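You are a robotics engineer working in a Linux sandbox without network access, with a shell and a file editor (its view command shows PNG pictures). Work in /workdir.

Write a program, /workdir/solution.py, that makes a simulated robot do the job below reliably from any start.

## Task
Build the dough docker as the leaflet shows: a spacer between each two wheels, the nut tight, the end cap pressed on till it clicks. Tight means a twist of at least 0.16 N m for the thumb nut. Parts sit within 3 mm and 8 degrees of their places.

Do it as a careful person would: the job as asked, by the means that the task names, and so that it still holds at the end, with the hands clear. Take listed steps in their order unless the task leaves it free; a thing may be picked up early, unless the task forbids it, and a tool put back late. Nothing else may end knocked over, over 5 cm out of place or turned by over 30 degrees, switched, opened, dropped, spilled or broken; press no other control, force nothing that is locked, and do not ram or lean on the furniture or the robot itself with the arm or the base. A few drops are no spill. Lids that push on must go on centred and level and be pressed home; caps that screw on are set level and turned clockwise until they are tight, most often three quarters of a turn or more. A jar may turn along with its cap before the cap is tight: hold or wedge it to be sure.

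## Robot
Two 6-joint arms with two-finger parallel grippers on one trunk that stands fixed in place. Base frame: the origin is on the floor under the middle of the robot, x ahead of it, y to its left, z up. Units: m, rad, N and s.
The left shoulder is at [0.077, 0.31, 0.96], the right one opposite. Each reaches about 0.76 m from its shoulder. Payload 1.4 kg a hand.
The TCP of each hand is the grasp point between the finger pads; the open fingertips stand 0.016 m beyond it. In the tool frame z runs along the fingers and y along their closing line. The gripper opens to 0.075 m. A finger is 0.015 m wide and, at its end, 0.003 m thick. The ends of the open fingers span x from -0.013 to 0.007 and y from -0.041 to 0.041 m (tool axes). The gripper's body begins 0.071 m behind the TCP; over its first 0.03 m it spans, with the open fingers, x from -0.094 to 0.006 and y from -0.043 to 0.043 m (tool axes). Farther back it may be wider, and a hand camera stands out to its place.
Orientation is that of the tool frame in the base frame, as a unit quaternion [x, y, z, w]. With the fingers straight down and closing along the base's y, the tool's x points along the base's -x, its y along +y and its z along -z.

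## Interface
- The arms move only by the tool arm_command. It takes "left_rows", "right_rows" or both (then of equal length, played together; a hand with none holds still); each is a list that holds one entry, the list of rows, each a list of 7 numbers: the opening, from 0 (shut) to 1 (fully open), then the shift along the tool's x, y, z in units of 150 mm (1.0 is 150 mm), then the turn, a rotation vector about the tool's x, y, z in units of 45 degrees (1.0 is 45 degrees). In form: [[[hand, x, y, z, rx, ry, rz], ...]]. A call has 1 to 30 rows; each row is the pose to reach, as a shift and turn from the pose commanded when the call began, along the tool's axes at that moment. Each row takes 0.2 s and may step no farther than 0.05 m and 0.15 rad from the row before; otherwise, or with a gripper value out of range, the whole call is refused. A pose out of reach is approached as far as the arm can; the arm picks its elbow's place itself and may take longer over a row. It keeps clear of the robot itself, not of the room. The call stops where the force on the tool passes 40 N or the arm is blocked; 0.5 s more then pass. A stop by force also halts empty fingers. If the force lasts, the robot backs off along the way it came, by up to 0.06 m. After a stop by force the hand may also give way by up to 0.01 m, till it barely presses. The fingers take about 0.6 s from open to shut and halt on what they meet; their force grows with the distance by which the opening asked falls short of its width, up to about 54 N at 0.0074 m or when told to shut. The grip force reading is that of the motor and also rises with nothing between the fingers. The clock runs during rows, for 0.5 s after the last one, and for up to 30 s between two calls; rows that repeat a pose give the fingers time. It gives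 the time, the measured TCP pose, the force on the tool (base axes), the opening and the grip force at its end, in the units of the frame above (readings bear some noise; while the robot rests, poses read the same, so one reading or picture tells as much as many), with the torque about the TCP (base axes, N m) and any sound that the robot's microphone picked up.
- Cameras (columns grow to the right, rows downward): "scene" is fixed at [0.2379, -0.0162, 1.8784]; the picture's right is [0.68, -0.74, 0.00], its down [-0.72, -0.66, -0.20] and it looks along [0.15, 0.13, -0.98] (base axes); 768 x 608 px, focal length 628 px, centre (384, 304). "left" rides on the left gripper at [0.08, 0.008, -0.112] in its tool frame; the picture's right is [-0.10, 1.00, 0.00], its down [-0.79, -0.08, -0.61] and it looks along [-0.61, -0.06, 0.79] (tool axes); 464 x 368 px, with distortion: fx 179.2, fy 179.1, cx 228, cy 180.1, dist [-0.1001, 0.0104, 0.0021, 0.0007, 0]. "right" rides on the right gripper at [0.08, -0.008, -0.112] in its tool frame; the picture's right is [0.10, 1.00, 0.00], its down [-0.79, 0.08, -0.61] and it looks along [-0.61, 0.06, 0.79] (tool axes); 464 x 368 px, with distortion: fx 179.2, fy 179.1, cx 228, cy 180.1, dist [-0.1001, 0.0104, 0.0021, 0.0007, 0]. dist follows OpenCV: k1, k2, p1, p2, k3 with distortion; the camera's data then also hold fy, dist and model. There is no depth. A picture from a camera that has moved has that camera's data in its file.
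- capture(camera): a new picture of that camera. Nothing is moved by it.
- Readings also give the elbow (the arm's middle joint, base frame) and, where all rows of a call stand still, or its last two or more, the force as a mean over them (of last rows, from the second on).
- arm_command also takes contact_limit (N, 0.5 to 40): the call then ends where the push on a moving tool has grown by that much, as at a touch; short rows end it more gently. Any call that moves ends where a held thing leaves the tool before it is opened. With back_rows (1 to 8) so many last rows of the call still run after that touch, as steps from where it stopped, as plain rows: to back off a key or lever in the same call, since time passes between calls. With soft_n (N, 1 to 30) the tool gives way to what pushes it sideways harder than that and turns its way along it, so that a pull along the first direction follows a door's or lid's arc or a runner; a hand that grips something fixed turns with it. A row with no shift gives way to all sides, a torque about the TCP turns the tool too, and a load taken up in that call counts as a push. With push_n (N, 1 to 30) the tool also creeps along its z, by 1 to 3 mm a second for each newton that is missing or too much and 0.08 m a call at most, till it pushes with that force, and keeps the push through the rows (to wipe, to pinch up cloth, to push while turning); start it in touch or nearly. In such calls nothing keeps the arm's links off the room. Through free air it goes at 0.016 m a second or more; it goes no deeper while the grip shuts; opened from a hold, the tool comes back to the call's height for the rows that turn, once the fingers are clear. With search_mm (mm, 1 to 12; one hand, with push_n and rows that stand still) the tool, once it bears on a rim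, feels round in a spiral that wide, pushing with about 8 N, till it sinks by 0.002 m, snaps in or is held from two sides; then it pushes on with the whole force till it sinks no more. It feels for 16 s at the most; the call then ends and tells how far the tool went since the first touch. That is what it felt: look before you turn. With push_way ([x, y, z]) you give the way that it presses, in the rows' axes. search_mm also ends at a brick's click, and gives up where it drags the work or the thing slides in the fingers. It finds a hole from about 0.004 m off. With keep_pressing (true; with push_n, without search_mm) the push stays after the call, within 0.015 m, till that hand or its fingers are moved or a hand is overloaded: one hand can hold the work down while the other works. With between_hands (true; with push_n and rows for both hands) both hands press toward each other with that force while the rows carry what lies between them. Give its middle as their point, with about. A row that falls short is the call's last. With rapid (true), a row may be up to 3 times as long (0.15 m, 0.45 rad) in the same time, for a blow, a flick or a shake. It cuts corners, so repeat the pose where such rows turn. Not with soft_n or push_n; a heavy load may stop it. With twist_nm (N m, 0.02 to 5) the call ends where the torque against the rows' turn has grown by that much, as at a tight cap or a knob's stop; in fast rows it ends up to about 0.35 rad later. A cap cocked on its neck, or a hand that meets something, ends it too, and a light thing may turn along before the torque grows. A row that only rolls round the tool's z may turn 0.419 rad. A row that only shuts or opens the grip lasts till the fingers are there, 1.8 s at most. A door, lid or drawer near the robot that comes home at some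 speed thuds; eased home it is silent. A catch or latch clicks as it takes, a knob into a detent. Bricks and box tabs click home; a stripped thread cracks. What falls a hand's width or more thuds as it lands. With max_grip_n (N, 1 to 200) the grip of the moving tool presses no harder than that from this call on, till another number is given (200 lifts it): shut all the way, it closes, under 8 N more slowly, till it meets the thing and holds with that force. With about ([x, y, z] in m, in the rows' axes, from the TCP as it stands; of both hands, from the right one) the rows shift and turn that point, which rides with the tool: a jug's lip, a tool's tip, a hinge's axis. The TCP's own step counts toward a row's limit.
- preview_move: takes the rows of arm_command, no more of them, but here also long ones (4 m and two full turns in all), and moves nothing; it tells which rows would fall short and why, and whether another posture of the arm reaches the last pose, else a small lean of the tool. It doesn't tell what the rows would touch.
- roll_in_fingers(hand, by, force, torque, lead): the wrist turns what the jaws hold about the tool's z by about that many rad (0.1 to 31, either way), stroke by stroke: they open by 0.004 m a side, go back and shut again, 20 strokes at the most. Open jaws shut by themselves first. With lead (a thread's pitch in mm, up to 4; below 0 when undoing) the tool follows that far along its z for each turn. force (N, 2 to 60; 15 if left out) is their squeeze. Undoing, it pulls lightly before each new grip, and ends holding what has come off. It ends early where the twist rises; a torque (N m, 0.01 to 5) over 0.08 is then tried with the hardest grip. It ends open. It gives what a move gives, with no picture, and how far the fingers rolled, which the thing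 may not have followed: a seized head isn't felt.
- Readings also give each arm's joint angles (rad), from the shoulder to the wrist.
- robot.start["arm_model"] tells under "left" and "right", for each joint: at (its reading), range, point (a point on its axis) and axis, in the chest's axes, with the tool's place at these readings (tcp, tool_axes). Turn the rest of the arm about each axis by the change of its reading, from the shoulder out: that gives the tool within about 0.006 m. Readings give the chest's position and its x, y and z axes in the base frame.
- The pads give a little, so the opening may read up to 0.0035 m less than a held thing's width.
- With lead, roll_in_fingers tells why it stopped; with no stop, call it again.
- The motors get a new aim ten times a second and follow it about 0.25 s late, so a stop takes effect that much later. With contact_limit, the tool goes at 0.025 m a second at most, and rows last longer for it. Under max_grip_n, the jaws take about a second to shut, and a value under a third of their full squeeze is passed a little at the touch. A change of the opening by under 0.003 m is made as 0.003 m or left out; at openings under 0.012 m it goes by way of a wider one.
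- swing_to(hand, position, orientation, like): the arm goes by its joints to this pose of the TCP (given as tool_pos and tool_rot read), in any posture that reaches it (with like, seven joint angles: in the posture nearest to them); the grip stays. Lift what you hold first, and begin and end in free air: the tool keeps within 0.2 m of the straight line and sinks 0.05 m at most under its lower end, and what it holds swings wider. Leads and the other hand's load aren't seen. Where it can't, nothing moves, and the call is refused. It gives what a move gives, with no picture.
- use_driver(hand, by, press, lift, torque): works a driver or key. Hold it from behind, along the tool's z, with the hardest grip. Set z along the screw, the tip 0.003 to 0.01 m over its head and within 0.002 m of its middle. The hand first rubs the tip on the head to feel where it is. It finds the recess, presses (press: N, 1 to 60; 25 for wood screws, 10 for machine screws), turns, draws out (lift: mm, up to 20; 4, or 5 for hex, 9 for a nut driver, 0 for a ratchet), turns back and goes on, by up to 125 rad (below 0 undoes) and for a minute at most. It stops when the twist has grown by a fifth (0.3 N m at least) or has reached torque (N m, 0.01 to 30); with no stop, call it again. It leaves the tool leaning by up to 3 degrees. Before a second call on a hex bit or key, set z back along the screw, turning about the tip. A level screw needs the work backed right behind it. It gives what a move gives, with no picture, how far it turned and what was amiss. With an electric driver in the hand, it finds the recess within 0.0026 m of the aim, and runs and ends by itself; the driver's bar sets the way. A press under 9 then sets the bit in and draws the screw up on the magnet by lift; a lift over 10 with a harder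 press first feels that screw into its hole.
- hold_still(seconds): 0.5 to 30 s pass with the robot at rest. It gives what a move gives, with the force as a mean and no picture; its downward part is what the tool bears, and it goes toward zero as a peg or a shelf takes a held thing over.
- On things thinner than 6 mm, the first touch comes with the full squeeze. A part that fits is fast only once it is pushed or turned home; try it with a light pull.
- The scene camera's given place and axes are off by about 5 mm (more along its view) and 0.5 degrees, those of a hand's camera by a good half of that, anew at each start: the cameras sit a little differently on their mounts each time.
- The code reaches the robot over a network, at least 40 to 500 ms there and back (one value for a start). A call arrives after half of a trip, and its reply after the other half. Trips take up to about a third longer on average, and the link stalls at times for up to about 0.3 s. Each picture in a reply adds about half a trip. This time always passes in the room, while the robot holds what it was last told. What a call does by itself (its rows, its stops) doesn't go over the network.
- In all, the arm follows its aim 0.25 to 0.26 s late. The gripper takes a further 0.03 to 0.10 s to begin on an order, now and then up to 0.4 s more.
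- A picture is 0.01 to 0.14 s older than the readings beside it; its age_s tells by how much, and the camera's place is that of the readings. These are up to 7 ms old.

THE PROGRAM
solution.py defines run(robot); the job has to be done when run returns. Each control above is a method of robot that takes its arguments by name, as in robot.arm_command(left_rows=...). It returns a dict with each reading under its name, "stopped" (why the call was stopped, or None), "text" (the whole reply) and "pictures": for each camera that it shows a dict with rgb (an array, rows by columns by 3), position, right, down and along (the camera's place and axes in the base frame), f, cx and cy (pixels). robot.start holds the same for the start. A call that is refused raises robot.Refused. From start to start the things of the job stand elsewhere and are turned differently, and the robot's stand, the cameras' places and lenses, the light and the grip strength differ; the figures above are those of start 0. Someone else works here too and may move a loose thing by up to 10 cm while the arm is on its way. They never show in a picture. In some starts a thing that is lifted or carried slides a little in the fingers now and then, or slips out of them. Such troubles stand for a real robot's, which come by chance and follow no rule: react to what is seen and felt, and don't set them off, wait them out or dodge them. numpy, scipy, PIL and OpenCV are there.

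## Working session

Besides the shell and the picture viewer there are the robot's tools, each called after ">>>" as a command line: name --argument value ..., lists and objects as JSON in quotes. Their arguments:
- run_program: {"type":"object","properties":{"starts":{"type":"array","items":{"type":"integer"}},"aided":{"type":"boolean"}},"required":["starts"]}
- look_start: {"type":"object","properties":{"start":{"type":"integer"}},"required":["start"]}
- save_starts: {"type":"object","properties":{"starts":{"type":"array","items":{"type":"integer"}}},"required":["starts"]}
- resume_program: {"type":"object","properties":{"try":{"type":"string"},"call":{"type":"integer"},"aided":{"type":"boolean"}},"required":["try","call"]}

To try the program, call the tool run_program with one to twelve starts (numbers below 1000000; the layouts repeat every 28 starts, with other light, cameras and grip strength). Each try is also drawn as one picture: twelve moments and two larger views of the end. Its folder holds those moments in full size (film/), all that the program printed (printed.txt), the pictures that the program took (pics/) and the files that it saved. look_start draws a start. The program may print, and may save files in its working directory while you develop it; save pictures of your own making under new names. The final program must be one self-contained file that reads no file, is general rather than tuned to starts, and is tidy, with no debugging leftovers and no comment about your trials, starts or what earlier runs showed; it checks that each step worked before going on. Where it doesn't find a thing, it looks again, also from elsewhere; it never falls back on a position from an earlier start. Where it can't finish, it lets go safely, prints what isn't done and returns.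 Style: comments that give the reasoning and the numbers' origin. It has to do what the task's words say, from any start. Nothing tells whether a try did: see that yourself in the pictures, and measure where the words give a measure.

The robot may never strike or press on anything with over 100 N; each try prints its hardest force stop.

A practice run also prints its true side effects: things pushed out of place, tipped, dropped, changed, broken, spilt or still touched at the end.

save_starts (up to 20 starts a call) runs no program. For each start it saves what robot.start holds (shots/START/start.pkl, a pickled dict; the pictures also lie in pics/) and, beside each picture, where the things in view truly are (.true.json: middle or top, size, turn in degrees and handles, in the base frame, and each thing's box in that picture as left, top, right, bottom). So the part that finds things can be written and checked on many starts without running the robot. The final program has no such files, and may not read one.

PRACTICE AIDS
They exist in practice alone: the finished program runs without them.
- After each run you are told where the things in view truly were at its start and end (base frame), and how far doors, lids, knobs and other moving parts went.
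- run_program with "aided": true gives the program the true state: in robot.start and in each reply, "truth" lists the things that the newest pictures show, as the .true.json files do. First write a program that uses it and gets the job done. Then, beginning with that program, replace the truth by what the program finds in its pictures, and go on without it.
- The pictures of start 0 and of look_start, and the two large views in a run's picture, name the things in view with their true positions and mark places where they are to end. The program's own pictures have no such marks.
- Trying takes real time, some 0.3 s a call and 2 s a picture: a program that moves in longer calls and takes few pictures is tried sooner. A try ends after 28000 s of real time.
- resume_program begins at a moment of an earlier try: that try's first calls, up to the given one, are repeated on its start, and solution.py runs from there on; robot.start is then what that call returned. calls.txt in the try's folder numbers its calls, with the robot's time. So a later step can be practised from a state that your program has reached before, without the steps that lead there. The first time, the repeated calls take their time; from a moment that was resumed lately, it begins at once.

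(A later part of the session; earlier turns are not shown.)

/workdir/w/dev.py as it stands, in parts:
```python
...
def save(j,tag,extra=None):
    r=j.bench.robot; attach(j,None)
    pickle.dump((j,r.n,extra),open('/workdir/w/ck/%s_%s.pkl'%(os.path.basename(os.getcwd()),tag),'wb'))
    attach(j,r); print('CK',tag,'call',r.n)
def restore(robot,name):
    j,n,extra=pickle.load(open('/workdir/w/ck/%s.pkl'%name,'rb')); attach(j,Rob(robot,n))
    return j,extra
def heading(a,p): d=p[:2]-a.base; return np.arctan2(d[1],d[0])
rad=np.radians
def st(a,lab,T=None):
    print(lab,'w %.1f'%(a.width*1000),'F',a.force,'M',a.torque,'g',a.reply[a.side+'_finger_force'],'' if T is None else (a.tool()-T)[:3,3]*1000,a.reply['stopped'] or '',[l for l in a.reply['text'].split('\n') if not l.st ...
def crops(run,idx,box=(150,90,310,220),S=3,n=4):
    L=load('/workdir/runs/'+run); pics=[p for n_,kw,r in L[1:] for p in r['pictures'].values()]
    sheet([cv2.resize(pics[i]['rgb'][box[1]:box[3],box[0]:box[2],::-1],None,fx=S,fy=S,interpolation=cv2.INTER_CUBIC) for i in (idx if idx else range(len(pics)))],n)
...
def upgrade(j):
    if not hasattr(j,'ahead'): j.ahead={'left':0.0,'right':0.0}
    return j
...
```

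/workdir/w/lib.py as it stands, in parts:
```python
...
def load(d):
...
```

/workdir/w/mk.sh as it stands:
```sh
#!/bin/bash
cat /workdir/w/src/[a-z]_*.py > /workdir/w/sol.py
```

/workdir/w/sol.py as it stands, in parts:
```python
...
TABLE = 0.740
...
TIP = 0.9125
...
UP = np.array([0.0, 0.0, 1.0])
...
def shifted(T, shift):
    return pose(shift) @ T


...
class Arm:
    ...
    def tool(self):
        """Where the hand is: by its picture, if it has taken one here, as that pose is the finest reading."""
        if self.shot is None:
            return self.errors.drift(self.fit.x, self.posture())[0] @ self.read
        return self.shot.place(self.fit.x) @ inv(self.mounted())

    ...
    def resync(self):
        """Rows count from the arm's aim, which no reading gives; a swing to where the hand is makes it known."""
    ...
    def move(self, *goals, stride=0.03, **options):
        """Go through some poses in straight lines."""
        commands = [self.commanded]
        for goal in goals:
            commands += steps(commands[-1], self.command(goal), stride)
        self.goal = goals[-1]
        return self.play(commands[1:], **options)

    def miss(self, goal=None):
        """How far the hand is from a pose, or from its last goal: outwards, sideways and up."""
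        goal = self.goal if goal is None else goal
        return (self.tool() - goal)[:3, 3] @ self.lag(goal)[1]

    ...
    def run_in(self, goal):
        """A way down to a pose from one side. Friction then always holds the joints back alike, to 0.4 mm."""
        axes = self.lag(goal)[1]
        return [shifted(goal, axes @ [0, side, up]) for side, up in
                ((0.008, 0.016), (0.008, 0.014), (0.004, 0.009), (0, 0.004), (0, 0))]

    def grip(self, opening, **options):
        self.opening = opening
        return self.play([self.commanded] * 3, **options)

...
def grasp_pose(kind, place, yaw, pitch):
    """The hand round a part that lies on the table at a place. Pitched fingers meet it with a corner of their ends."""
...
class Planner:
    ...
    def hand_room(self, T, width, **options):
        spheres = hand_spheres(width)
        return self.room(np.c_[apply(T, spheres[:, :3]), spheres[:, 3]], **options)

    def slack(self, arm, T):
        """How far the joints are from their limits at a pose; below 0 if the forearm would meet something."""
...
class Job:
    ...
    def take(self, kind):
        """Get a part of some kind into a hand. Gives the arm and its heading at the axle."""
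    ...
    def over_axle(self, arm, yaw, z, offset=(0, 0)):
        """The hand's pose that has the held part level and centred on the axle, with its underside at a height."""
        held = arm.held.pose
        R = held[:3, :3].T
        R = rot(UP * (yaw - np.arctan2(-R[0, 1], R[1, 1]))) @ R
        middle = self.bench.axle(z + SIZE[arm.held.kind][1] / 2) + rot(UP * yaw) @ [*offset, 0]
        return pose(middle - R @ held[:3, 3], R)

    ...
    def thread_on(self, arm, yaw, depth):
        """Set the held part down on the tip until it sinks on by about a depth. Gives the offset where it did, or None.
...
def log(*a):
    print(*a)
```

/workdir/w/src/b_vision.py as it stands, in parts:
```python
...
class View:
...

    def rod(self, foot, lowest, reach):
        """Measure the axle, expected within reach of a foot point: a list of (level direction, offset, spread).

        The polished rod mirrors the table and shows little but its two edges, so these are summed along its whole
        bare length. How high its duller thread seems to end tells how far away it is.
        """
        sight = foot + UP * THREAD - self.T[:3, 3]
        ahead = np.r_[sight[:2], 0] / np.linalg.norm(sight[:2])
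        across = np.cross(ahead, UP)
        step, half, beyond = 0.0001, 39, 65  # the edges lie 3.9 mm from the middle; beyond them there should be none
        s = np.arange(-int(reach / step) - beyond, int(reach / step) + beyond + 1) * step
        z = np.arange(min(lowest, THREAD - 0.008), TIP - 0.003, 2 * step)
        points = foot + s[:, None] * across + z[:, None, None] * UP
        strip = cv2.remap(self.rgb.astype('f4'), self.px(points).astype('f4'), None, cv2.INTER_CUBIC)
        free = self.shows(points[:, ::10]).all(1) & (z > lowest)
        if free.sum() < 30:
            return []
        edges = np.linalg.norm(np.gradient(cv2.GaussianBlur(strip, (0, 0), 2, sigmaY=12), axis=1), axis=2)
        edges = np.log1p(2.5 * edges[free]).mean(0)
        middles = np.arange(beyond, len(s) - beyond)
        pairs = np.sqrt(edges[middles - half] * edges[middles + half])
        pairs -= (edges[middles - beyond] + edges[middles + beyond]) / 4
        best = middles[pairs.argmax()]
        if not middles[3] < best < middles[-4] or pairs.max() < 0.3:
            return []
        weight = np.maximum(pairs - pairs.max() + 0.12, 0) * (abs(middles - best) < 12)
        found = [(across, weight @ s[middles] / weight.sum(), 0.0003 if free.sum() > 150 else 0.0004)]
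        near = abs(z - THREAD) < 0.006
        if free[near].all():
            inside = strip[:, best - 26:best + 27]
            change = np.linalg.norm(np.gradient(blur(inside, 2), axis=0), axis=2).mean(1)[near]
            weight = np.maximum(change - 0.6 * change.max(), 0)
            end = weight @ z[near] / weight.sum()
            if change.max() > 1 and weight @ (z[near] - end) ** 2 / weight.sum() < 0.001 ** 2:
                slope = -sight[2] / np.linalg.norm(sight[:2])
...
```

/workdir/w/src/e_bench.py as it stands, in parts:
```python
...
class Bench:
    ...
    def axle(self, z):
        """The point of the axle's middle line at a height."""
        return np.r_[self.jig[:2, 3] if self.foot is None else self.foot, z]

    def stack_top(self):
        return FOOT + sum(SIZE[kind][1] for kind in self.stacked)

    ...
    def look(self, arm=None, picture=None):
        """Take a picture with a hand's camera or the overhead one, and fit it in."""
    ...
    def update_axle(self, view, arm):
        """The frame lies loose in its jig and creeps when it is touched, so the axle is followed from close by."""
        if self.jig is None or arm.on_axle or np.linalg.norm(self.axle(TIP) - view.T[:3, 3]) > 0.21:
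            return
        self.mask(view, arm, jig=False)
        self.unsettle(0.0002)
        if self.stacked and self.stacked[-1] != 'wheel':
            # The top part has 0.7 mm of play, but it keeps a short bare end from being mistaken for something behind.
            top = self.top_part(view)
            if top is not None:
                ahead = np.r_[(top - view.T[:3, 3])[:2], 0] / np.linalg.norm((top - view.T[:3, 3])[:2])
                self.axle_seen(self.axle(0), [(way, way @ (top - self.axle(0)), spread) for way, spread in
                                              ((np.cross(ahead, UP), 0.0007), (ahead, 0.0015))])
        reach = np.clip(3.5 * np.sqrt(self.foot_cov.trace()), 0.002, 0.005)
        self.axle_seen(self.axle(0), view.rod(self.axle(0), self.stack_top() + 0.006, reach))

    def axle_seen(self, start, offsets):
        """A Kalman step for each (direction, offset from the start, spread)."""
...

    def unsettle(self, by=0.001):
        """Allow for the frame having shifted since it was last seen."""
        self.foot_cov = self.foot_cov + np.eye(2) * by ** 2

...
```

View /workdir/start0/pics/000_scene.png

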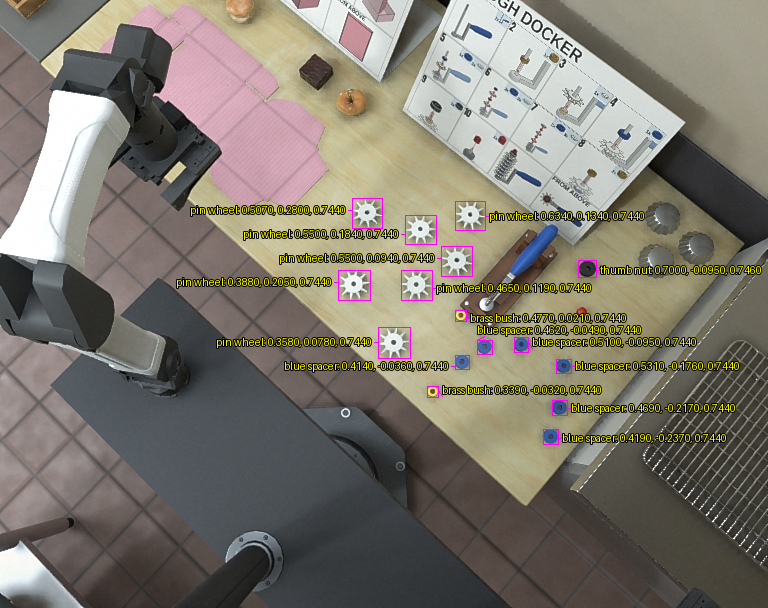

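```bash
cd /workdir/w; python - <<'E'
import re
p='src/b_vision.py'; s=open(p).read()
s=s.replace('''    def rod(self, foot, lowest, reach):
        """Measure the axle, expected within reach of a foot point: a list of (level direction, offset, spread).
''','''    def rod(self, foot, cov, lowest):
        """Measure the axle, expected at a foot point with a covariance: a list of (level direction, offset, spread).
''')
s=s.replace('''        across = np.cross(ahead, UP)
        step, half''','''        across = np.cross(ahead, UP)
        reach = np.clip(4 * np.sqrt(across[:2] @ cov @ across[:2]), 0.0018, 0.005)
        step, half''')
s=s.replace('''        best = middles[pairs.argmax()]
        if not middles[3] < best < middles[-4] or pairs.max() < 0.3:
            return []
        weight = np.maximum(pairs - pairs.max() + 0.12, 0) * (abs(middles - best) < 12)
''','''        peak = (pairs - 0.8 * (s[middles] / reach) ** 2).argmax()  # a far pair is more likely a drawing behind the rod
        near = abs(middles - middles[peak]) < 8
        best, top = middles[near][pairs[near].argmax()], pairs[near].max()
        if not middles[3] < best < middles[-4] or top < 0.3:
            return []
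        weight = np.maximum(pairs - top + 0.12, 0) * (abs(middles - best) < 12)
''')
open(p,'w').write(s)
p='src/e_bench.py'; s=open(p).read()
s=s.replace('''((np.cross(ahead, UP), 0.0007), (ahead, 0.0015))])
        reach = np.clip(3.5 * np.sqrt(self.foot_cov.trace()), 0.002, 0.005)
        self.axle_seen(self.axle(0), view.rod(self.axle(0), self.stack_top() + 0.006, reach))''','''((np.cross(ahead, UP), 0.0005), (ahead, 0.0015))])
        self.axle_seen(self.axle(0), view.rod(self.axle(0), self.foot_cov, self.stack_top() + 0.006))''')
s=s.replace("def unsettle(self, by=0.001):","def unsettle(self, by=0.0007):")
open(p,'w').write(s)
E
./mk.sh
cat > ../solution.py <<'E'
import sys; sys.path.insert(0,'/workdir/w')
from dev import *
def run(robot):
    j,_=restore(robot,'013_start0_s14'); upgrade(j); b=j.bench
    b.foot=np.array([0.5306,0.0045]); b.foot_cov=np.eye(2)*0.001**2
    a,yaw=j.take('nut')
    off=j.thread_on(a,yaw,0.009)
    st(a,'ON %s %s'%(off,a.miss()*1000))
    save(j,'nuton',(a.side,yaw,off))
    if off is None: return
    for z in (0.012,0.016,0.02,0.025):
        a.move(j.over_axle(a,yaw,TIP-z,off),stride=0.003); st(a,'DOWN %s %s under %.1f'%(z,a.miss()*1000,((a.tool()@a.held.pose)[2,3]-0.006-TIP)*1000))
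    b.look(a)
    a.grip(a.width+0.012); st(a,'open')
    b.look(a)
    a.move(shifted(a.goal,UP*0.03),stride=0.01)
    a.held=None
    b.look(a)
    save(j,'nutfree',(a.side,yaw,off))
E
```

```text
(no output)
```

>>> resume_program --try "013_start0" --call 422 --aided true

```text
start 0: the program ran to its end; ended at 783 s after 50 calls; force stops 0; side effects: none; picture: runs/015_start0/film.png
truly, at the start (base frame, m): brass bush middle [0.339, -0.032, 0.744], turned -137.0 degrees; pin wheel middle [0.634, 0.134, 0.744], turned -91.0 degrees; blue spacer middle [0.531, -0.176, 0.744], turned -79.0 degrees; pin wheel middle [0.55, 0.184, 0.744], turned -46.0 degrees; blue spacer middle [0.462, -0.049, 0.744], turned 0.0 degrees; pin wheel middle [0.55, 0.094, 0.744], turned -24.0 degrees; blue spacer middle [0.51, -0.095, 0.744], turned -166.0 degrees; pin wheel middle [0.507, 0.28, 0.744], turned -24.0 degrees; blue spacer middle [0.414, -0.036, 0.744], turned 158.0 degrees; pin wheel middle [0.465, 0.119, 0.744], turned 20.0 degrees; blue spacer middle [0.419, -0.237, 0.744], turned 42.0 degrees; pin wheel middle [0.388, 0.205, 0.744], turned 67.0 degrees; blue spacer middle [0.469, -0.217, 0.744], turned 69.0 degrees; pin wheel middle [0.358, 0.078, 0.744], turned 65.0 degrees; brass bush middle [0.477, 0.021, 0.744], turned -34.0 degrees; thumb nut middle [0.7, -0.095, 0.746], turned 125.0 degrees
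truly, at the end (base frame, m): pin wheel middle [0.525, -0.001, 0.875], turned -105.0 degrees; blue spacer middle [0.526, -0.001, 0.833], turned -40.0 degrees; pin wheel middle [0.525, -0.001, 0.825], turned -67.0 degrees; blue spacer middle [0.526, -0.001, 0.816], turned 5.0 degrees; pin wheel middle [0.526, -0.001, 0.842], turned -27.0 degrees; blue spacer middle [0.525, -0.001, 0.85], turned -162.0 degrees; pin wheel middle [0.526, -0.001, 0.858], turned -66.0 degrees; blue spacer middle [0.526, -0.001, 0.8], turned 144.0 degrees; pin wheel middle [0.526, -0.001, 0.808], turned -6.0 degrees; blue spacer middle [0.525, -0.001, 0.867], turned 66.0 degrees; pin wheel middle [0.526, -0.001, 0.791], turned 45.0 degrees; blue spacer middle [0.525, -0.001, 0.783], turned 99.0 degrees; pin wheel middle [0.525, -0.001, 0.774], turned 81.0 degrees; brass bush middle [0.525, -0.001, 0.884], turned 0.0 degrees; thumb nut middle [0.525, -0.001, 0.903], turned 138.0 degrees; red end cap middle [0.629, -0.138, 0.747], turned -134.0 degrees
truly, parts that move: pink box right lid wing turns from 90 (shut) to 0 (open) degrees: 0 at the start, 0 to 0 on the way, 0 at the end; pink box right back ear turns from 90 (shut) to 0 (open) degrees: 0 at the start, 0 to 0 on the way, 0 at the end; pink box lid flap turns from 90 (shut) to 0 (open) degrees: 0 at the start, 0 to 0 on the way, 0 at the end; pink box lid turns from 90 (shut) to 0 (open) degrees: 0 at the start, 0 to 0 on the way, 0 at the end; pink box back wall turns from 90 (shut) to 0 (open) degrees: -0 at the start, -0 to -0 on the way, -0 at the end; pink box left lid wing turns from 90 (shut) to 0 (open) degrees: 0 at the start, 0 to 0 on the way, 0 at the end; pink box right side turns from 90 (shut) to 0 (open) degrees: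 -0 at the start, -0 to -0 on the way, -0 at the end; pink box left back ear turns from 90 (shut) to 0 (open) degrees: 0 at the start, 0 to 0 on the way, 0 at the end
 0.49  0.07] off [-0.94  1.1   0.07] axle [530.34   3.84]
   rod -0.01 of 0.59
   rod -0.34 of 1.69
   rod 0.02 of 0.48
held px [-0.06  0.01] score 0.84
hover [0.46 0.59 1.09] off [0.53 0.6  1.09] axle [530.29   3.79]
peck [0. 0.] [2.95 0.65 8.25]
   rod -0.19 of 0.91
   rod -0.05 of 1.81
   rod -0.99 of 0.58
held px [ 0.02 -0.05] score 0.81
hover [ 0.05 -0.56 -1.78] off [ 0.09 -1.2  -1.78] axle [529.9    4.31]
   rod 0.03 of 0.61
   rod -0.09 of 1.73
   rod -0.90 of 0.49
held px [ 0. -0.] score 0.83
hover [-0.07 -0.51 -0.19] off [-0.04 -0.8  -0.19] axle [529.71   4.54]
   rod 0.42 of 0.59
   rod -1.14 of 1.69
   rod -0.39 of 0.48
held px [-0.04  0.01] score 0.84
hover [ 0.35  0.02 -0.12] off [ 0.59  0.03 -0.12] axle [529.51   4.4 ]
peck [-0.6  0. ] [ 2.08 -0.11  7.69]
   rod 0.32 of 0.91
   rod -0.05 of 1.80
   rod 0.63 of 0.58
held px [-0.03  0.02] score 0.84
hover [-0.44 -0.34  2.51] off [-0.44  0.21  2.51] axle [529.81   3.94]
peck [1.4 0. ] [4.25 0.85 8.23]
   rod -0.07 of 0.93
   rod -0.19 of 1.86
   rod 1.61 of 0.58
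held px [-0.06 -0.03] score 0.81
hover [-0.13  1.03 -0.85] off [-0.1   1.83 -0.85] axle [530.21   3.25]
   rod -1.07 of 0.61
   rod -0.63 of 1.76
   rod -0.78 of 0.49
held px [-0.01  0.02] score 0.84
hover [0.76 0.14 0.72] off [ 0.99 -0.48  0.72] axle [529.68   3.64]
peck [-1.8  0. ] [ 3.05 -0.29  7.86]
   rod -0.40 of 0.91
   rod 0.19 of 1.84
   rod -0.37 of 0.58
held px [-0.06 -0.01] score 0.83
hover [-0.69 -0.62 -0.  ] off [-0.73 -1.1  -0.  ] axle [529.46   4.06]
   rod 0.33 of 0.61
   rod 0.10 of 1.75
   rod -0.02 of 0.49
held px [-0.06  0.02] score 0.84
hover [0.8  0.28 0.73] off [0.77 0.38 0.73] axle [529.54   3.99]
peck [1.6 0. ] [ 2.72 -0.43  7.93]
   rod 0.17 of 0.91
   rod -0.15 of 1.84
   rod -0.60 of 0.58
held px [-0.01 -0.07] score 0.81
hover [ 0.16 -0.09 -1.86] off [ 0.21 -0.28 -1.86] axle [529.39   4.12]
peck [-0.8  0. ] [-0.92  0.35  2.05]
ON [-0. -0.] [-0.92  0.35  2.05] w 28.1 F [0.1 0.1 0.9] M [-0.06  0.02 -0.01] g 26.0   []
CK nuton call 463
DOWN 0.012 [-1.6   0.16  2.17] under -9.8 w 28.1 F [0.2 1.3 0.9] M [-0.02  0.07 -0.01] g 26.1   []
DOWN 0.016 [-1.39 -0.55  1.38] under -14.6 w 28.1 F [-0.5  0.5  2.5] M [-0.03  0.07 -0.01] g 26.6   []
DOWN 0.02 [-1.32  0.06  4.39] under -15.6 w 28.1 F [3.9 3.  3.7] M [-0.1   0.05 -0.02] g 26.0   []
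DOWN 0.025 [-0.87  0.81  9.08] under -15.9 w 28.1 F [1.5 0.9 5.7] M [-0.18  0.08 -0.02] g 27.1   []
open w 40.3 F [ 0.4 -0.3 -0.7] M [ 0.    0.01 -0.02] g 0.0   []
CK nutfree call 472
```

```bash
cd /workdir/w; head -20 ../runs/015_start0/printed.txt | cut -c1-200; python - <<'E'
from dev import *
L=load('/workdir/runs/015_start0')
pics=[p for n_,kw,r in L[1:] for p in r['pictures'].values()]
print(len(pics))
print(L[-1][2].get('truth'))
crops('015_start0',[1,2,3,len(pics)-4,len(pics)-3,len(pics)-2,len(pics)-1],box=(150,90,310,240),S=3)
E
```

```text
--- nut right [ 0.7  -0.09  0.75] [18.11 47.   32.9 ] t 712.6
over [-1.83  0.91 -1.96]
down [-1.49  1.02 -0.22]
grasp off [ 0.57  0.27 -0.63] width 28.1
held px [2.24 0.59] score 0.92
held [ 1.11  1.71 10.76]
   rod 0.01 of 1.17
   rod -0.98 of 1.84
   rod -0.39 of 0.60
held px [-2.45 -6.5 ] score 0.84
hover [ 0.82 -0.53 -1.26] off [ 1.18 -2.92 -6.29] axle [530.21   4.48]
   rod 0.29 of 0.62
   rod -0.79 of 1.74
   rod 1.42 of 0.50
held px [-0.02  0.01] score 0.83
hover [-1.18  0.49  0.07] off [-0.94  1.1   0.07] axle [530.34   3.84]
   rod -0.01 of 0.59
   rod -0.34 of 1.69
   rod 0.02 of 0.48
held px [-0.06  0.01] score 0.84
17
[{'name': 'pin wheel', 'centre': [0.525, -0.001, 0.875], 'size': [0.058, 0.056, 0.009], 'yaw': -105.0, 'tilt': 0, 'foot_top_z': [0.871, 0.88]}, {'name': 'blue spacer', 'centre': [0.526, -0.001, 0.833], 'size': [0.025, 0.025, 0.008], 'yaw': -40.0, 'tilt': 0, 'foot_top_z': [0.829, 0.837]}, {'name': 'pin wheel', 'centre': [0.525, -0.001, 0.825], 'size': [0.058, 0.056, 0.009], 'yaw': -67.0, 'tilt': 0, 'foot_top_z': [0.82, 0.829]}, {'name': 'blue spacer', 'centre': [0.526, -0.001, 0.816], 'size': [0.025, 0.025, 0.008], 'yaw': 5.0, 'tilt': 0, 'foot_top_z': [0.812, 0.82]}, {'name': 'pin wheel', 'centre':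 [0.526, -0.001, 0.842], 'size': [0.058, 0.056, 0.009], 'yaw': -27.0, 'tilt': 0, 'foot_top_z': [0.837, 0.846]}, {'name': 'blue spacer', 'centre': [0.525, -0.001, 0.85], 'size': [0.025, 0.025, 0.008], 'yaw': -162.0, 'tilt': 0, 'foot_top_z': [0.846, 0.854]}, {'name': 'pin wheel', 'centre': [0.526, -0.001, 0.858], 'size': [0.058, 0.056, 0.009], 'yaw': -66.0, 'tilt': 0, 'foot_top_z': [0.854, 0.863]}, {'name': 'blue spacer', 'centre': [0.526, -0.001, 0.8], 'size': [0.025, 0.025, 0.008], 'yaw': 144.0, 'tilt': 0, 'foot_top_z': [0.795, 0.804]}, {'name': 'pin wheel', 'centre': [0.526, -0.001, 0.808], 'size': [0.058, 0.056, 0.009], 'yaw': -6.0, 'tilt': 0, 'foot_top_z': [0.803, 0.812]}, {'name': 'blue spacer', 'centre': [0.525, -0.001, 0.867], 'size': [0.025, 0.025, 0.008], 'yaw': 66.0, 'tilt': 0, 'foot_top_z': [0.863, 0.871]}, {'name': 'pin wheel', 'centre': [0.526, -0.001, 0.791], 'size': [0.058, 0.056, 0.009], 'yaw': 45.0, 'tilt': 0, 'foot_top_z': [0.787, 0.796]}, {'name': 'blue spacer', 'centre': [0.525, -0.001, 0.783], 'size': [0.025, 0.025, 0.008], 'yaw': 99.0, 'tilt': 0, 'foot_top_z': [0.779, 0.787]}, {'name': 'pin wheel', 'centre': [0.525, -0.001, 0.774], 'size': [0.058, 0.056, 0.009], 'yaw': 81.0, 'tilt': 0, 'foot_top_z': [0.77, 0.779]}, {'name': 'brass bush', 'centre': [0.525, -0.001, 0.884], 'size': [0.019, 0.019, 0.008], 'yaw': 0.0, 'tilt': 0, 'foot_top_z': [0.88, 0.888]}, {'name': 'thumb nut', 'centre': [0.525, -0.001, 0.903], 'size': [0.03, 0.03, 0.012], 'yaw': 138.0, 'tilt': 0, 'foot_top_z': [0.897, 0.909]}, {'name': 'red end cap', 'centre': [0.629, -0.138, 0.747], 'size': [0.016, 0.016, 0.015], 'yaw': -134.0, 'tilt': 0, 'foot_top_z': [0.74, 0.755]}]
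```

View /workdir/w/v.jpg

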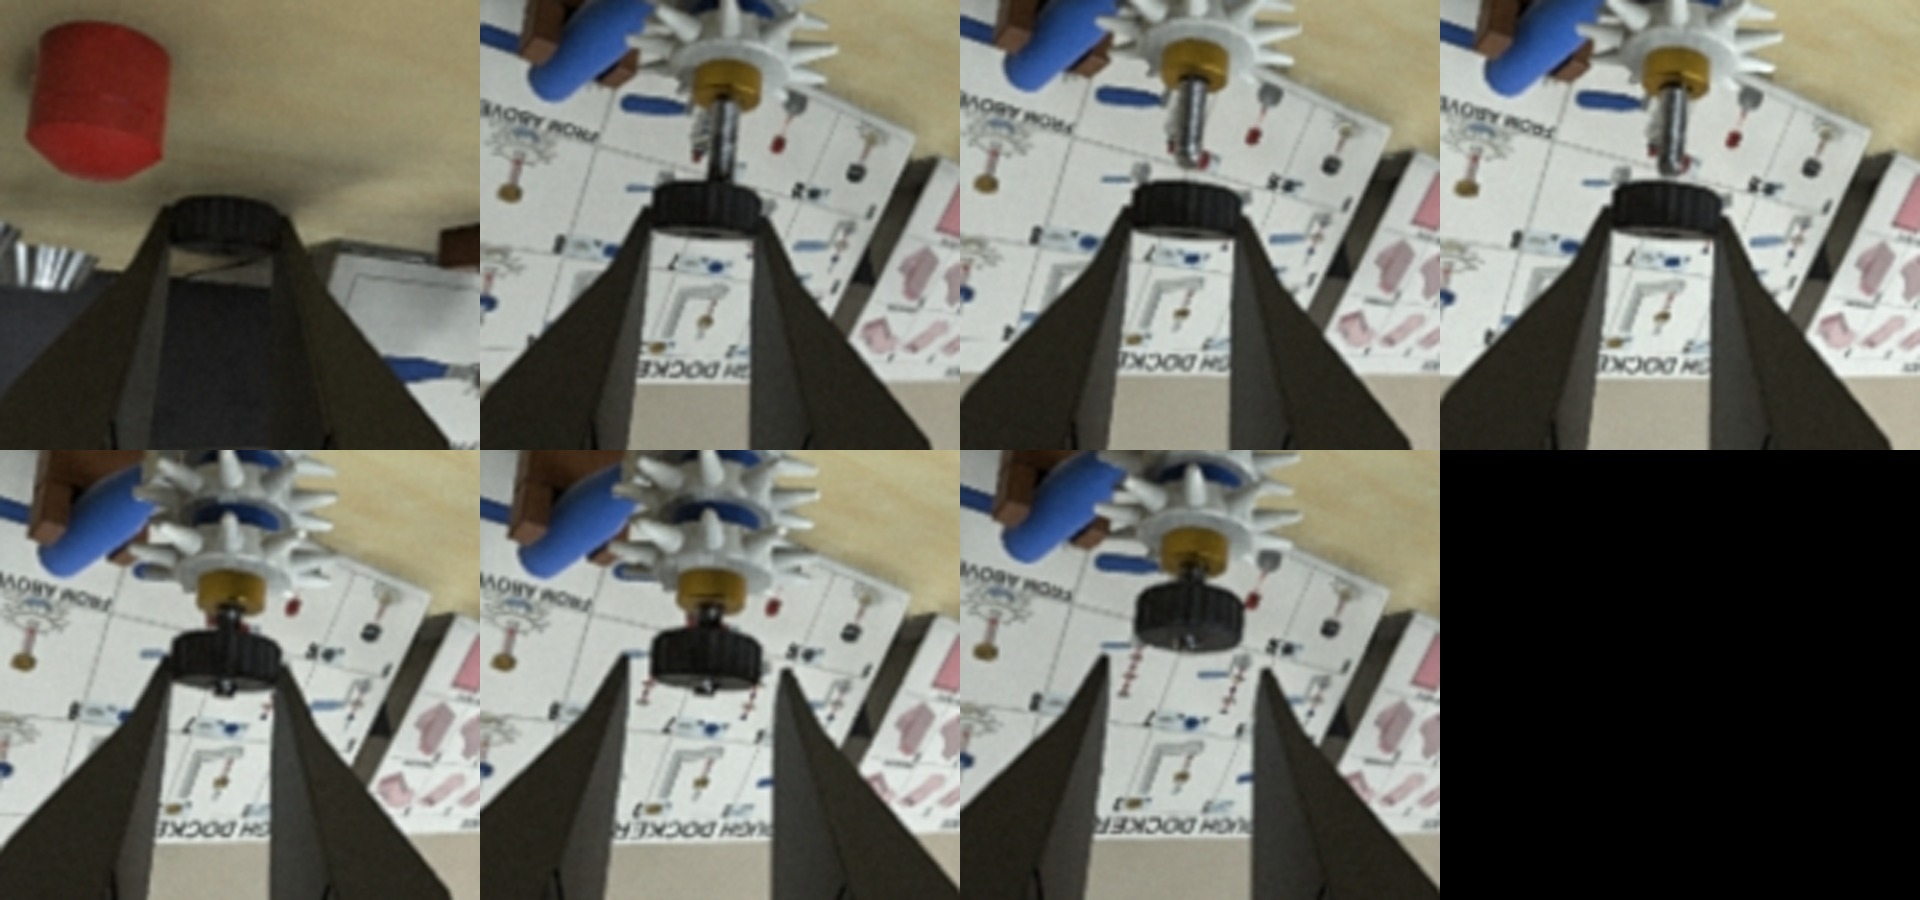

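```bash
cd /workdir/runs; grep -l search_mm */calls.txt; head -5 015_start0/calls.txt | cut -c1-300; cd ../w; python - <<'E'
from dev import *
import glob
for d in sorted(glob.glob('/workdir/runs/0*')):
    if not os.path.exists(d+'/log.pkl') or os.path.getsize(d+'/log.pkl')>4e7: continue
    L=load(d)
    for n,kw,r in L:
        if 'search_mm' in kw or 'push_n' in kw: print(d[-10:],{k:v for k,v in kw.items() if 'rows' not in k},[l for l in r['text'].split('\n') if not l.startswith(('left','right','chest','t:'))])
E
```

```text
1 2.4 s arm_command
2 3.3 s swing_to
3 5.4 s arm_command
4 6.3 s swing_to
5 6.6 s capture
009_start0 {'push_n': 3, 'search_mm': 3, 'push_way': [np.float64(0.4961281741444129), np.float64(-0.0027760685272076742), np.float64(0.8682448550170992)]} ['the right tool went since the first touch: [-0.0007, -0.0073, -0.0453]']
009_start0 {'push_n': 3, 'search_mm': 3, 'push_way': [np.float64(0.4759212239489294), np.float64(0.012246463668541863), np.float64(0.8794026453920686)]} ['the right tool went since the first touch: [-0.0051, -0.0041, -0.0398]']
009_start0 {'push_n': 3, 'search_mm': 3, 'push_way': [np.float64(0.4497181420952777), np.float64(0.011993630216899726), np.float64(0.8930899985469505)]} ['the right tool went since the first touch: [-0.0001, 0.0007, -0.0597]']
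```

```bash
cd /workdir/w; cat > ../solution.py <<'E'
import sys; sys.path.insert(0,'/workdir/w')
from dev import *
def tr(r,name='thumb nut'):
    t=[x for x in r.get('truth',[]) if x['name']==name]
    return (t[0]['centre'],t[0]['yaw'],t[0]['tilt']) if t else None
def run(robot):
    j,(side,yaw,off)=restore(robot,'015_start0_nutfree'); b=j.bench; a=b.arms[side]; P=j.planner
    a.on_axle=True
    z=0.897
    def at(yaw,pitch,z): return shifted(grasp_pose('nut',b.axle(0),yaw,pitch),UP*(z-TABLE))
    h=a.heading(b.axle(0))
    for p in (20,30,35,40,45):
        print(p,[s for s in range(-110,111,10) if P.slack(a,at(h+rad(s),rad(p),z))>0.08 and P.hand_room(at(h+rad(s),rad(p),z),0.04,axle=False)>0.004])
    p=rad(40); s0,s1=rad(55),rad(-55)
    a.opening=0.042
    def arc(y0,y1,z0,z1):
        n=int(np.ceil(abs(y1-y0)/0.125)); return [at(y0+(y1-y0)*i/n,p,z0+(z1-z0)*i/n) for i in range(1,n+1)]
    a.move(at(yaw,p,z+0.03),*arc(yaw,h+s0,z+0.03,z+0.02))
    for k in range(26):
        a.move(*a.run_in(at(h+s0,p,z)),stride=0.01); m0=a.miss()*1000
        a.grip(0,max_grip_n=20); m1=a.miss()*1000; w=a.width; M0=a.torque[2]
        stop=a.move(*arc(h+s0,h+s1,z,z-0.001),twist_nm=0.25)
        R=a.tool()[:3,:3]; turned=np.degrees(h+s0-np.arctan2(-R[0,1],R[1,1]))
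        print(k,'miss',m0,m1,'w %.1f'%(w*1000),'M0',M0,'turned %.1f'%turned); st(a,'   end %s'%(a.miss()*1000))
        a.grip(0.042)
        if k<3 or k%3==0 or stop:
            r=robot.capture(camera='scene') if 0 else b.robot.capture(camera=side)
            t=tr(r); print('   truth',t,'t',r['t'])
            if t: z=t[0][2]-0.006
        if stop: break
        a.move(at(h+s1,p,z+0.02),*arc(h+s1,h+s0,z+0.02,z+0.02))
    save(j,'tight',(side,z))
E
```

```text
(no output)
```

>>> resume_program --try "015_start0" --call 472 --aided true

```text
start 0: the program crashed; ended at 800 s after 6 calls; force stops 0; side effects: none; picture: runs/016_start0/film.png
truly, at the start (base frame, m): brass bush middle [0.339, -0.032, 0.744], turned -137.0 degrees; pin wheel middle [0.634, 0.134, 0.744], turned -91.0 degrees; blue spacer middle [0.531, -0.176, 0.744], turned -79.0 degrees; pin wheel middle [0.55, 0.184, 0.744], turned -46.0 degrees; blue spacer middle [0.462, -0.049, 0.744], turned 0.0 degrees; pin wheel middle [0.55, 0.094, 0.744], turned -24.0 degrees; blue spacer middle [0.51, -0.095, 0.744], turned -166.0 degrees; pin wheel middle [0.507, 0.28, 0.744], turned -24.0 degrees; blue spacer middle [0.414, -0.036, 0.744], turned 158.0 degrees; pin wheel middle [0.465, 0.119, 0.744], turned 20.0 degrees; blue spacer middle [0.419, -0.237, 0.744], turned 42.0 degrees; pin wheel middle [0.388, 0.205, 0.744], turned 67.0 degrees; blue spacer middle [0.469, -0.217, 0.744], turned 69.0 degrees; pin wheel middle [0.358, 0.078, 0.744], turned 65.0 degrees; brass bush middle [0.477, 0.021, 0.744], turned -34.0 degrees; thumb nut middle [0.7, -0.095, 0.746], turned 125.0 degrees
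truly, at the end (base frame, m): pin wheel middle [0.524, -0.002, 0.875], turned -104.0 degrees; blue spacer middle [0.524, -0.002, 0.833], turned -39.0 degrees; pin wheel middle [0.524, -0.002, 0.825], turned -66.0 degrees; blue spacer middle [0.524, -0.002, 0.816], turned 5.0 degrees; pin wheel middle [0.524, -0.002, 0.842], turned -27.0 degrees; blue spacer middle [0.524, -0.001, 0.85], turned -162.0 degrees; pin wheel middle [0.524, -0.002, 0.858], turned -66.0 degrees; pin wheel middle [0.524, -0.002, 0.808], turned -6.0 degrees; blue spacer middle [0.524, -0.002, 0.867], turned 67.0 degrees; pin wheel middle [0.524, -0.002, 0.791], turned 45.0 degrees; pin wheel middle [0.523, -0.002, 0.774], turned 81.0 degrees; brass bush middle [0.524, -0.002, 0.884], turned 0.0 degrees; thumb nut middle [0.524, -0.002, 0.902], turned 30.0 degrees; red end cap middle [0.629, -0.138, 0.747], turned -134.0 degrees; docker frame middle [0.601, -0.002, 0.832], turned -90.0 degrees; pink box right lid wing middle [0.376, 0.511, 0.741], turned to 0.0 degrees (shut 90.0, open 0.0)
truly, parts that move: pink box right lid wing turns from 90 (shut) to 0 (open) degrees: 0 at the start, 0 to 0 on the way, 0 at the end
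20 []
30 [-40, -30, -20, -10, 0, 10, 20, 30, 40]
35 [-50, -40, -30, -20, -10, 0, 10, 20, 30, 40, 50]
40 [-60, -50, -40, -30, -20, -10, 0, 10, 20, 30, 40, 50, 60]
45 [-60, -50, -40, -30, -20, -10, 0, 10, 20, 30, 40, 50, 60]
0 miss [-1.35  0.94 -3.31] [-1.68  0.77 -4.81] w 28.9 M0 -0.03 turned 109.7
   end [-1.29  1.43 -3.55] w 28.9 F [5.7 5.9 0.1] M [ 0.04 -0.02 -0.04] g 16.5   []
Traceback (most recent call last):
  File "solution.py", line 28, in run
    t=tr(r); print('   truth',t,'t',r['t'])
                                    ~^^^^^
KeyError: 't'
```

```bash
cat /workdir/runs/016_start0/printed.txt | cut -c1-250
```

```text
20 []
30 [-40, -30, -20, -10, 0, 10, 20, 30, 40]
35 [-50, -40, -30, -20, -10, 0, 10, 20, 30, 40, 50]
40 [-60, -50, -40, -30, -20, -10, 0, 10, 20, 30, 40, 50, 60]
45 [-60, -50, -40, -30, -20, -10, 0, 10, 20, 30, 40, 50, 60]
0 miss [-1.35  0.94 -3.31] [-1.68  0.77 -4.81] w 28.9 M0 -0.03 turned 109.7
   end [-1.29  1.43 -3.55] w 28.9 F [5.7 5.9 0.1] M [ 0.04 -0.02 -0.04] g 16.5   []
Traceback (most recent call last):
  File "solution.py", line 28, in run
    t=tr(r); print('   truth',t,'t',r['t'])
                                    ~^^^^^
KeyError: 't'
```

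```bash
cd /workdir; sed -i "s/,'t',r\['t'\])/)/" solution.py
```

```text
(no output)
```

>>> resume_program --try "015_start0" --call 472 --aided true

```text
start 0: the program ran to its end; ended at 1082 s after 110 calls; force stops 0; side effects: none; picture: runs/017_start0/film.png
truly, at the start (base frame, m): brass bush middle [0.339, -0.032, 0.744], turned -137.0 degrees; pin wheel middle [0.634, 0.134, 0.744], turned -91.0 degrees; blue spacer middle [0.531, -0.176, 0.744], turned -79.0 degrees; pin wheel middle [0.55, 0.184, 0.744], turned -46.0 degrees; blue spacer middle [0.462, -0.049, 0.744], turned 0.0 degrees; pin wheel middle [0.55, 0.094, 0.744], turned -24.0 degrees; blue spacer middle [0.51, -0.095, 0.744], turned -166.0 degrees; pin wheel middle [0.507, 0.28, 0.744], turned -24.0 degrees; blue spacer middle [0.414, -0.036, 0.744], turned 158.0 degrees; pin wheel middle [0.465, 0.119, 0.744], turned 20.0 degrees; blue spacer middle [0.419, -0.237, 0.744], turned 42.0 degrees; pin wheel middle [0.388, 0.205, 0.744], turned 67.0 degrees; blue spacer middle [0.469, -0.217, 0.744], turned 69.0 degrees; pin wheel middle [0.358, 0.078, 0.744], turned 65.0 degrees; brass bush middle [0.477, 0.021, 0.744], turned -34.0 degrees; thumb nut middle [0.7, -0.095, 0.746], turned 125.0 degrees
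truly, at the end (base frame, m): pin wheel middle [0.525, -0.001, 0.875], turned -104.0 degrees; blue spacer middle [0.525, -0.002, 0.833], turned -39.0 degrees; pin wheel middle [0.525, -0.002, 0.825], turned -66.0 degrees; blue spacer middle [0.526, -0.001, 0.816], turned 5.0 degrees; pin wheel middle [0.526, -0.001, 0.842], turned -27.0 degrees; blue spacer middle [0.525, -0.001, 0.85], turned -162.0 degrees; pin wheel middle [0.525, -0.002, 0.858], turned -66.0 degrees; pin wheel middle [0.526, -0.001, 0.808], turned -6.0 degrees; blue spacer middle [0.525, -0.002, 0.867], turned 67.0 degrees; pin wheel middle [0.526, -0.001, 0.791], turned 45.0 degrees; pin wheel middle [0.525, -0.002, 0.774], turned 81.0 degrees; brass bush middle [0.525, -0.001, 0.884], turned 0.0 degrees; thumb nut middle [0.525, -0.001, 0.895], turned 146.0 degrees; red end cap middle [0.629, -0.138, 0.747], turned -134.0 degrees; docker frame middle [0.602, -0.001, 0.832], turned -90.0 degrees; pink box right lid wing middle [0.376, 0.511, 0.741], turned to 0.0 degrees (shut 90.0, open 0.0)
truly, parts that move: pink box right lid wing turns from 90 (shut) to 0 (open) degrees: 0 at the start, 0 to 0 on the way, 0 at the end
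   end [-1.62  0.64 -4.25] w 29.3 F [-8.7 -9.4 -0.7] M [ 0.16 -0.02  0.08] g 16.6   []
8 miss [-1.12  0.73 -2.41] [-1.76  0.4  -4.72] w 28.9 M0 -0.01 turned 109.5
   end [-1.12  1.5  -2.77] w 28.9 F [3.2 3.  0.4] M [0.07 0.13 0.06] g 16.5   []
9 miss [-0.91  0.84 -3.03] [-1.64 -0.14 -3.52] w 29.3 M0 -0.01 turned 109.6
   end [-0.94  0.67 -2.63] w 29.3 F [ 2.8  2.8 -0.7] M [ 0.04 -0.02  0.05] g 16.4   []
   truth ([0.525, -0.001, 0.899], 125.0, 0)
10 miss [-1.17  0.55 -1.7 ] [-1.3   0.24 -2.09] w 28.9 M0 -0.12 turned 109.5
   end [-0.53 -0.91 -2.07] w 28.9 F [-7.3 -7.6  0.3] M [ 0.08 -0.02  0.1 ] g 16.3   []
11 miss [-0.71  0.14 -2.88] [-1.3  -0.12 -1.83] w 28.9 M0 0.0 turned 109.5
   end [-1.22  2.31 -1.34] w 28.9 F [-10.7  -9.5   0.1] M [ 0.07 -0.04  0.01] g 16.4   []
12 miss [-1.09  0.34 -2.92] [-1.86  0.34 -5.28] w 29.3 M0 0.03 turned 109.5
   end [-1.24 -0.24 -5.21] w 29.3 F [-11.8 -10.3   0.7] M [ 0.06 -0.16  0.09] g 16.2   []
   truth ([0.525, -0.002, 0.898], 156.0, 0)
13 miss [-1.69  0.34 -3.69] [-1.31 -0.38 -4.28] w 28.9 M0 -0.05 turned 109.5
   end [-1.01  0.47 -3.53] w 28.9 F [-7.3 -8.4  0.1] M [ 0.07 -0.03  0.12] g 15.7   []
14 miss [-0.75  0.35 -3.4 ] [-1.91 -0.61 -5.9 ] w 28.9 M0 -0.04 turned 109.6
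   end [-1.    1.97 -5.47] w 28.9 F [-10.  -10.   -0.4] M [ 0.12 -0.01  0.12] g 16.1   []
15 miss [-1.62  0.9  -5.11] [-1.43  0.66 -5.6 ] w 29.3 M0 -0.03 turned 109.8
   end [-1.16  1.74 -4.55] w 29.3 F [9.3 8.1 1. ] M [0.11 0.07 0.03] g 16.2   []
   truth ([0.525, -0.001, 0.897], -173.0, 0)
16 miss [-1.34  0.37 -1.48] [-1.36 -0.07 -0.89] w 28.9 M0 0.07 turned 109.5
   end [-0.7   1.01 -0.81] w 28.9 F [ -9.5 -10.2  -0.5] M [0.11 0.03 0.14] g 17.0   []
17 miss [-0.83  0.04 -3.3 ] [-1.51  0.21 -5.4 ] w 28.9 M0 0.01 turned 109.4
   end [-1.35  2.32 -5.17] w 28.9 F [-9.  -9.9 -0.5] M [ 0.15 -0.01  0.13] g 15.9   []
18 miss [-0.54  0.54 -3.18] [-0.44  0.03 -2.67] w 29.3 M0 -0.08 turned 109.7
   end [-0.38  0.4  -1.59] w 29.3 F [8.1 6.7 2.3] M [-0.02  0.07  0.02] g 15.6   []
   truth ([0.525, -0.001, 0.895], -141.0, 0)
19 miss [-1.46  0.3  -3.78] [-1.81 -1.06 -5.29] w 28.9 M0 0.0 turned 77.3
   end [-3.93  0.2  -3.37] w 28.9 F [7.6 6.4 1.4] M [ 0.04  0.1  -0.16] g 16.5  stopped in row 13 (right hand): the torque grew by the amount asked; the commanded pose is now the measured one ['stopped in row 13 (right hand): the torque grew by the amount asked; the commanded pose is now the measured one']
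   truth ([0.525, -0.001, 0.895], 146.0, 0)
CK tight call 582
```

```bash
cat /workdir/runs/017_start0/printed.txt | cut -c1-250
```

```text
20 []
30 [-40, -30, -20, -10, 0, 10, 20, 30, 40]
35 [-50, -40, -30, -20, -10, 0, 10, 20, 30, 40, 50]
40 [-60, -50, -40, -30, -20, -10, 0, 10, 20, 30, 40, 50, 60]
45 [-60, -50, -40, -30, -20, -10, 0, 10, 20, 30, 40, 50, 60]
0 miss [-1.22  0.39 -3.42] [-1.77  0.24 -5.21] w 29.3 M0 0.02 turned 109.5
   end [-1.39  2.55 -4.74] w 29.3 F [-6.8 -8.   0.3] M [ 0.13 -0.05  0.17] g 15.6   []
   truth ([0.525, -0.001, 0.902], 30.0, 0)
1 miss [-1.76  0.61 -4.01] [-2.14  0.45 -5.49] w 29.3 M0 -0.03 turned 109.6
   end [-0.95 -0.27 -4.23] w 29.3 F [-9.6 -9.3 -0.3] M [ 0.06 -0.13  0.1 ] g 16.0   []
   truth ([0.525, -0.002, 0.902], -79.0, 0)
2 miss [-1.46  0.38 -2.52] [-1.8  -0.03 -4.91] w 28.9 M0 -0.05 turned 109.4
   end [-1.59  1.34 -4.04] w 28.9 F [-10.5  -9.6   0.4] M [ 0.12 -0.03  0.08] g 16.5   []
   truth ([0.525, -0.002, 0.902], 171.0, 0)
3 miss [-1.18  0.98 -2.97] [-1.49  0.74 -2.94] w 29.3 M0 0.01 turned 109.3
   end [-0.59  0.71 -1.75] w 29.3 F [ 2.6  2.6 -0.3] M [0.01 0.06 0.12] g 16.6   []
   truth ([0.525, -0.001, 0.901], 62.0, 0)
4 miss [-1.33  0.38 -3.26] [-1.79 -0.4  -5.74] w 29.3 M0 -0.04 turned 109.4
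   end [-1.56  0.97 -4.42] w 29.3 F [4.4 3.8 0.5] M [0.03 0.   0.08] g 16.2   []
5 miss [-1.12  0.74 -3.03] [-1.58  0.3  -5.84] w 28.9 M0 -0.08 turned 109.9
   end [-0.71  0.4  -5.35] w 28.9 F [-11.2  -9.4   1.7] M [ 0.11 -0.11  0.1 ] g 16.6   []
6 miss [-1.22 -0.02 -3.21] [-1.96 -0.29 -5.42] w 29.3 M0 -0.05 turned 109.6
   end [-1.31 -0.3  -4.92] w 29.3 F [-11.4 -10.3   0.6] M [ 0.04 -0.16  0.07] g 16.5   []
   truth ([0.524, -0.002, 0.9], 93.0, 0)
7 miss [-0.56  0.44  0.12] [-2.25 -0.37 -5.19] w 29.3 M0 0.0 turned 109.9
   end [-1.62  0.64 -4.25] w 29.3 F [-8.7 -9.4 -0.7] M [ 0.16 -0.02  0.08] g 16.6   []
8 miss [-1.12  0.73 -2.41] [-1.76  0.4  -4.72] w 28.9 M0 -0.01 turned 109.5
   end [-1.12  1.5  -2.77] w 28.9 F [3.2 3.  0.4] M [0.07 0.13 0.06] g 16.5   []
9 miss [-0.91  0.84 -3.03] [-1.64 -0.14 -3.52] w 29.3 M0 -0.01 turned 109.6
   end [-0.94  0.67 -2.63] w 29.3 F [ 2.8  2.8 -0.7] M [ 0.04 -0.02  0.05] g 16.4   []
   truth ([0.525, -0.001, 0.899], 125.0, 0)
10 miss [-1.17  0.55 -1.7 ] [-1.3   0.24 -2.09] w 28.9 M0 -0.12 turned 109.5
   end [-0.53 -0.91 -2.07] w 28.9 F [-7.3 -7.6  0.3] M [ 0.08 -0.02  0.1 ] g 16.3   []
11 miss [-0.71  0.14 -2.88] [-1.3  -0.12 -1.83] w 28.9 M0 0.0 turned 109.5
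   end [-1.22  2.31 -1.34] w 28.9 F [-10.7  -9.5   0.1] M [ 0.07 -0.04  0.01] g 16.4   []
12 miss [-1.09  0.34 -2.92] [-1.86  0.34 -5.28] w 29.3 M0 0.03 turned 109.5
   end [-1.24 -0.24 -5.21] w 29.3 F [-11.8 -10.3   0.7] M [ 0.06 -0.16  0.09] g 16.2   []
   truth ([0.525, -0.002, 0.898], 156.0, 0)
13 miss [-1.69  0.34 -3.69] [-1.31 -0.38 -4.28] w 28.9 M0 -0.05 turned 109.5
   end [-1.01  0.47 -3.53] w 28.9 F [-7.3 -8.4  0.1] M [ 0.07 -0.03  0.12] g 15.7   []
14 miss [-0.75  0.35 -3.4 ] [-1.91 -0.61 -5.9 ] w 28.9 M0 -0.04 turned 109.6
   end [-1.    1.97 -5.47] w 28.9 F [-10.  -10.   -0.4] M [ 0.12 -0.01  0.12] g 16.1   []
15 miss [-1.62  0.9  -5.11] [-1.43  0.66 -5.6 ] w 29.3 M0 -0.03 turned 109.8
   end [-1.16  1.74 -4.55] w 29.3 F [9.3 8.1 1. ] M [0.11 0.07 0.03] g 16.2   []
   truth ([0.525, -0.001, 0.897], -173.0, 0)
16 miss [-1.34  0.37 -1.48] [-1.36 -0.07 -0.89] w 28.9 M0 0.07 turned 109.5
   end [-0.7   1.01 -0.81] w 28.9 F [ -9.5 -10.2  -0.5] M [0.11 0.03 0.14] g 17.0   []
17 miss [-0.83  0.04 -3.3 ] [-1.51  0.21 -5.4 ] w 28.9 M0 0.01 turned 109.4
   end [-1.35  2.32 -5.17] w 28.9 F [-9.  -9.9 -0.5] M [ 0.15 -0.01  0.13] g 15.9   []
18 miss [-0.54  0.54 -3.18] [-0.44  0.03 -2.67] w 29.3 M0 -0.08 turned 109.7
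   end [-0.38  0.4  -1.59] w 29.3 F [8.1 6.7 2.3] M [-0.02  0.07  0.02] g 15.6   []
   truth ([0.525, -0.001, 0.895], -141.0, 0)
19 miss [-1.46  0.3  -3.78] [-1.81 -1.06 -5.29] w 28.9 M0 0.0 turned 77.3
   end [-3.93  0.2  -3.37] w 28.9 F [7.6 6.4 1.4] M [ 0.04  0.1  -0.16] g 16.5  stopped in row 13 (right hand): the torque grew by the amount asked; the commanded pose is now the measured one ['stopped in row 13 (right hand): the torque grew by the a
   truth ([0.525, -0.001, 0.895], 146.0, 0)
CK tight call 582
```

```bash
cd /workdir/w; cat > ../solution.py <<'E'
import sys; sys.path.insert(0,'/workdir/w')
from dev import *
def tr(r,name='thumb nut'):
    t=[x for x in r.get('truth',[]) if x['name']==name]
    return (t[0]['centre'],t[0]['yaw'],t[0]['tilt']) if t else None
def run(robot):
    j,(side,z)=restore(robot,'017_start0_tight'); b=j.bench; a=b.arms[side]; P=j.planner
    z=0.889+0.003
    def at(yaw,pitch,z): return shifted(grasp_pose('nut',b.axle(0),yaw,pitch),UP*(z-TABLE))
    def yw(T): return np.degrees(np.arctan2(-T[0,1],T[1,1])-h)
    h=a.heading(b.axle(0)); p=rad(40)
    def arc(y0,y1,z0,z1):
        n=int(np.ceil(abs(y1-y0)/0.125)); return [at(y0+(y1-y0)*i/n,p,z0+(z1-z0)*i/n) for i in range(1,n+1)]
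    def truth(): return tr(b.robot.capture(camera=side))
    y=h+rad(yw(a.tool()))
    a.move(at(y,p,z+0.025)); a.resync()
    a.move(*arc(y,h+rad(40),z+0.025,z+0.02))
    a.move(*a.run_in(at(h+rad(40),p,z)),stride=0.01); st(a,'at %s'%(a.miss()*1000))
    a.grip(0,max_grip_n=40); st(a,'grip'); print(truth())
    for d in (38,36,34,32,30,28,26,24,22,20,17,14,10,5,0,-6,-12,-20):
        a.move(at(h+rad(d),p,z)); st(a,'cmd %d is %.1f miss %s'%(d,yw(a.tool()),a.miss()*1000)); print('     ',truth())
        if abs(a.torque[2])>2: break
    a.grip(0.042); st(a,'open'); print(truth())
E
```

```text
(no output)
```

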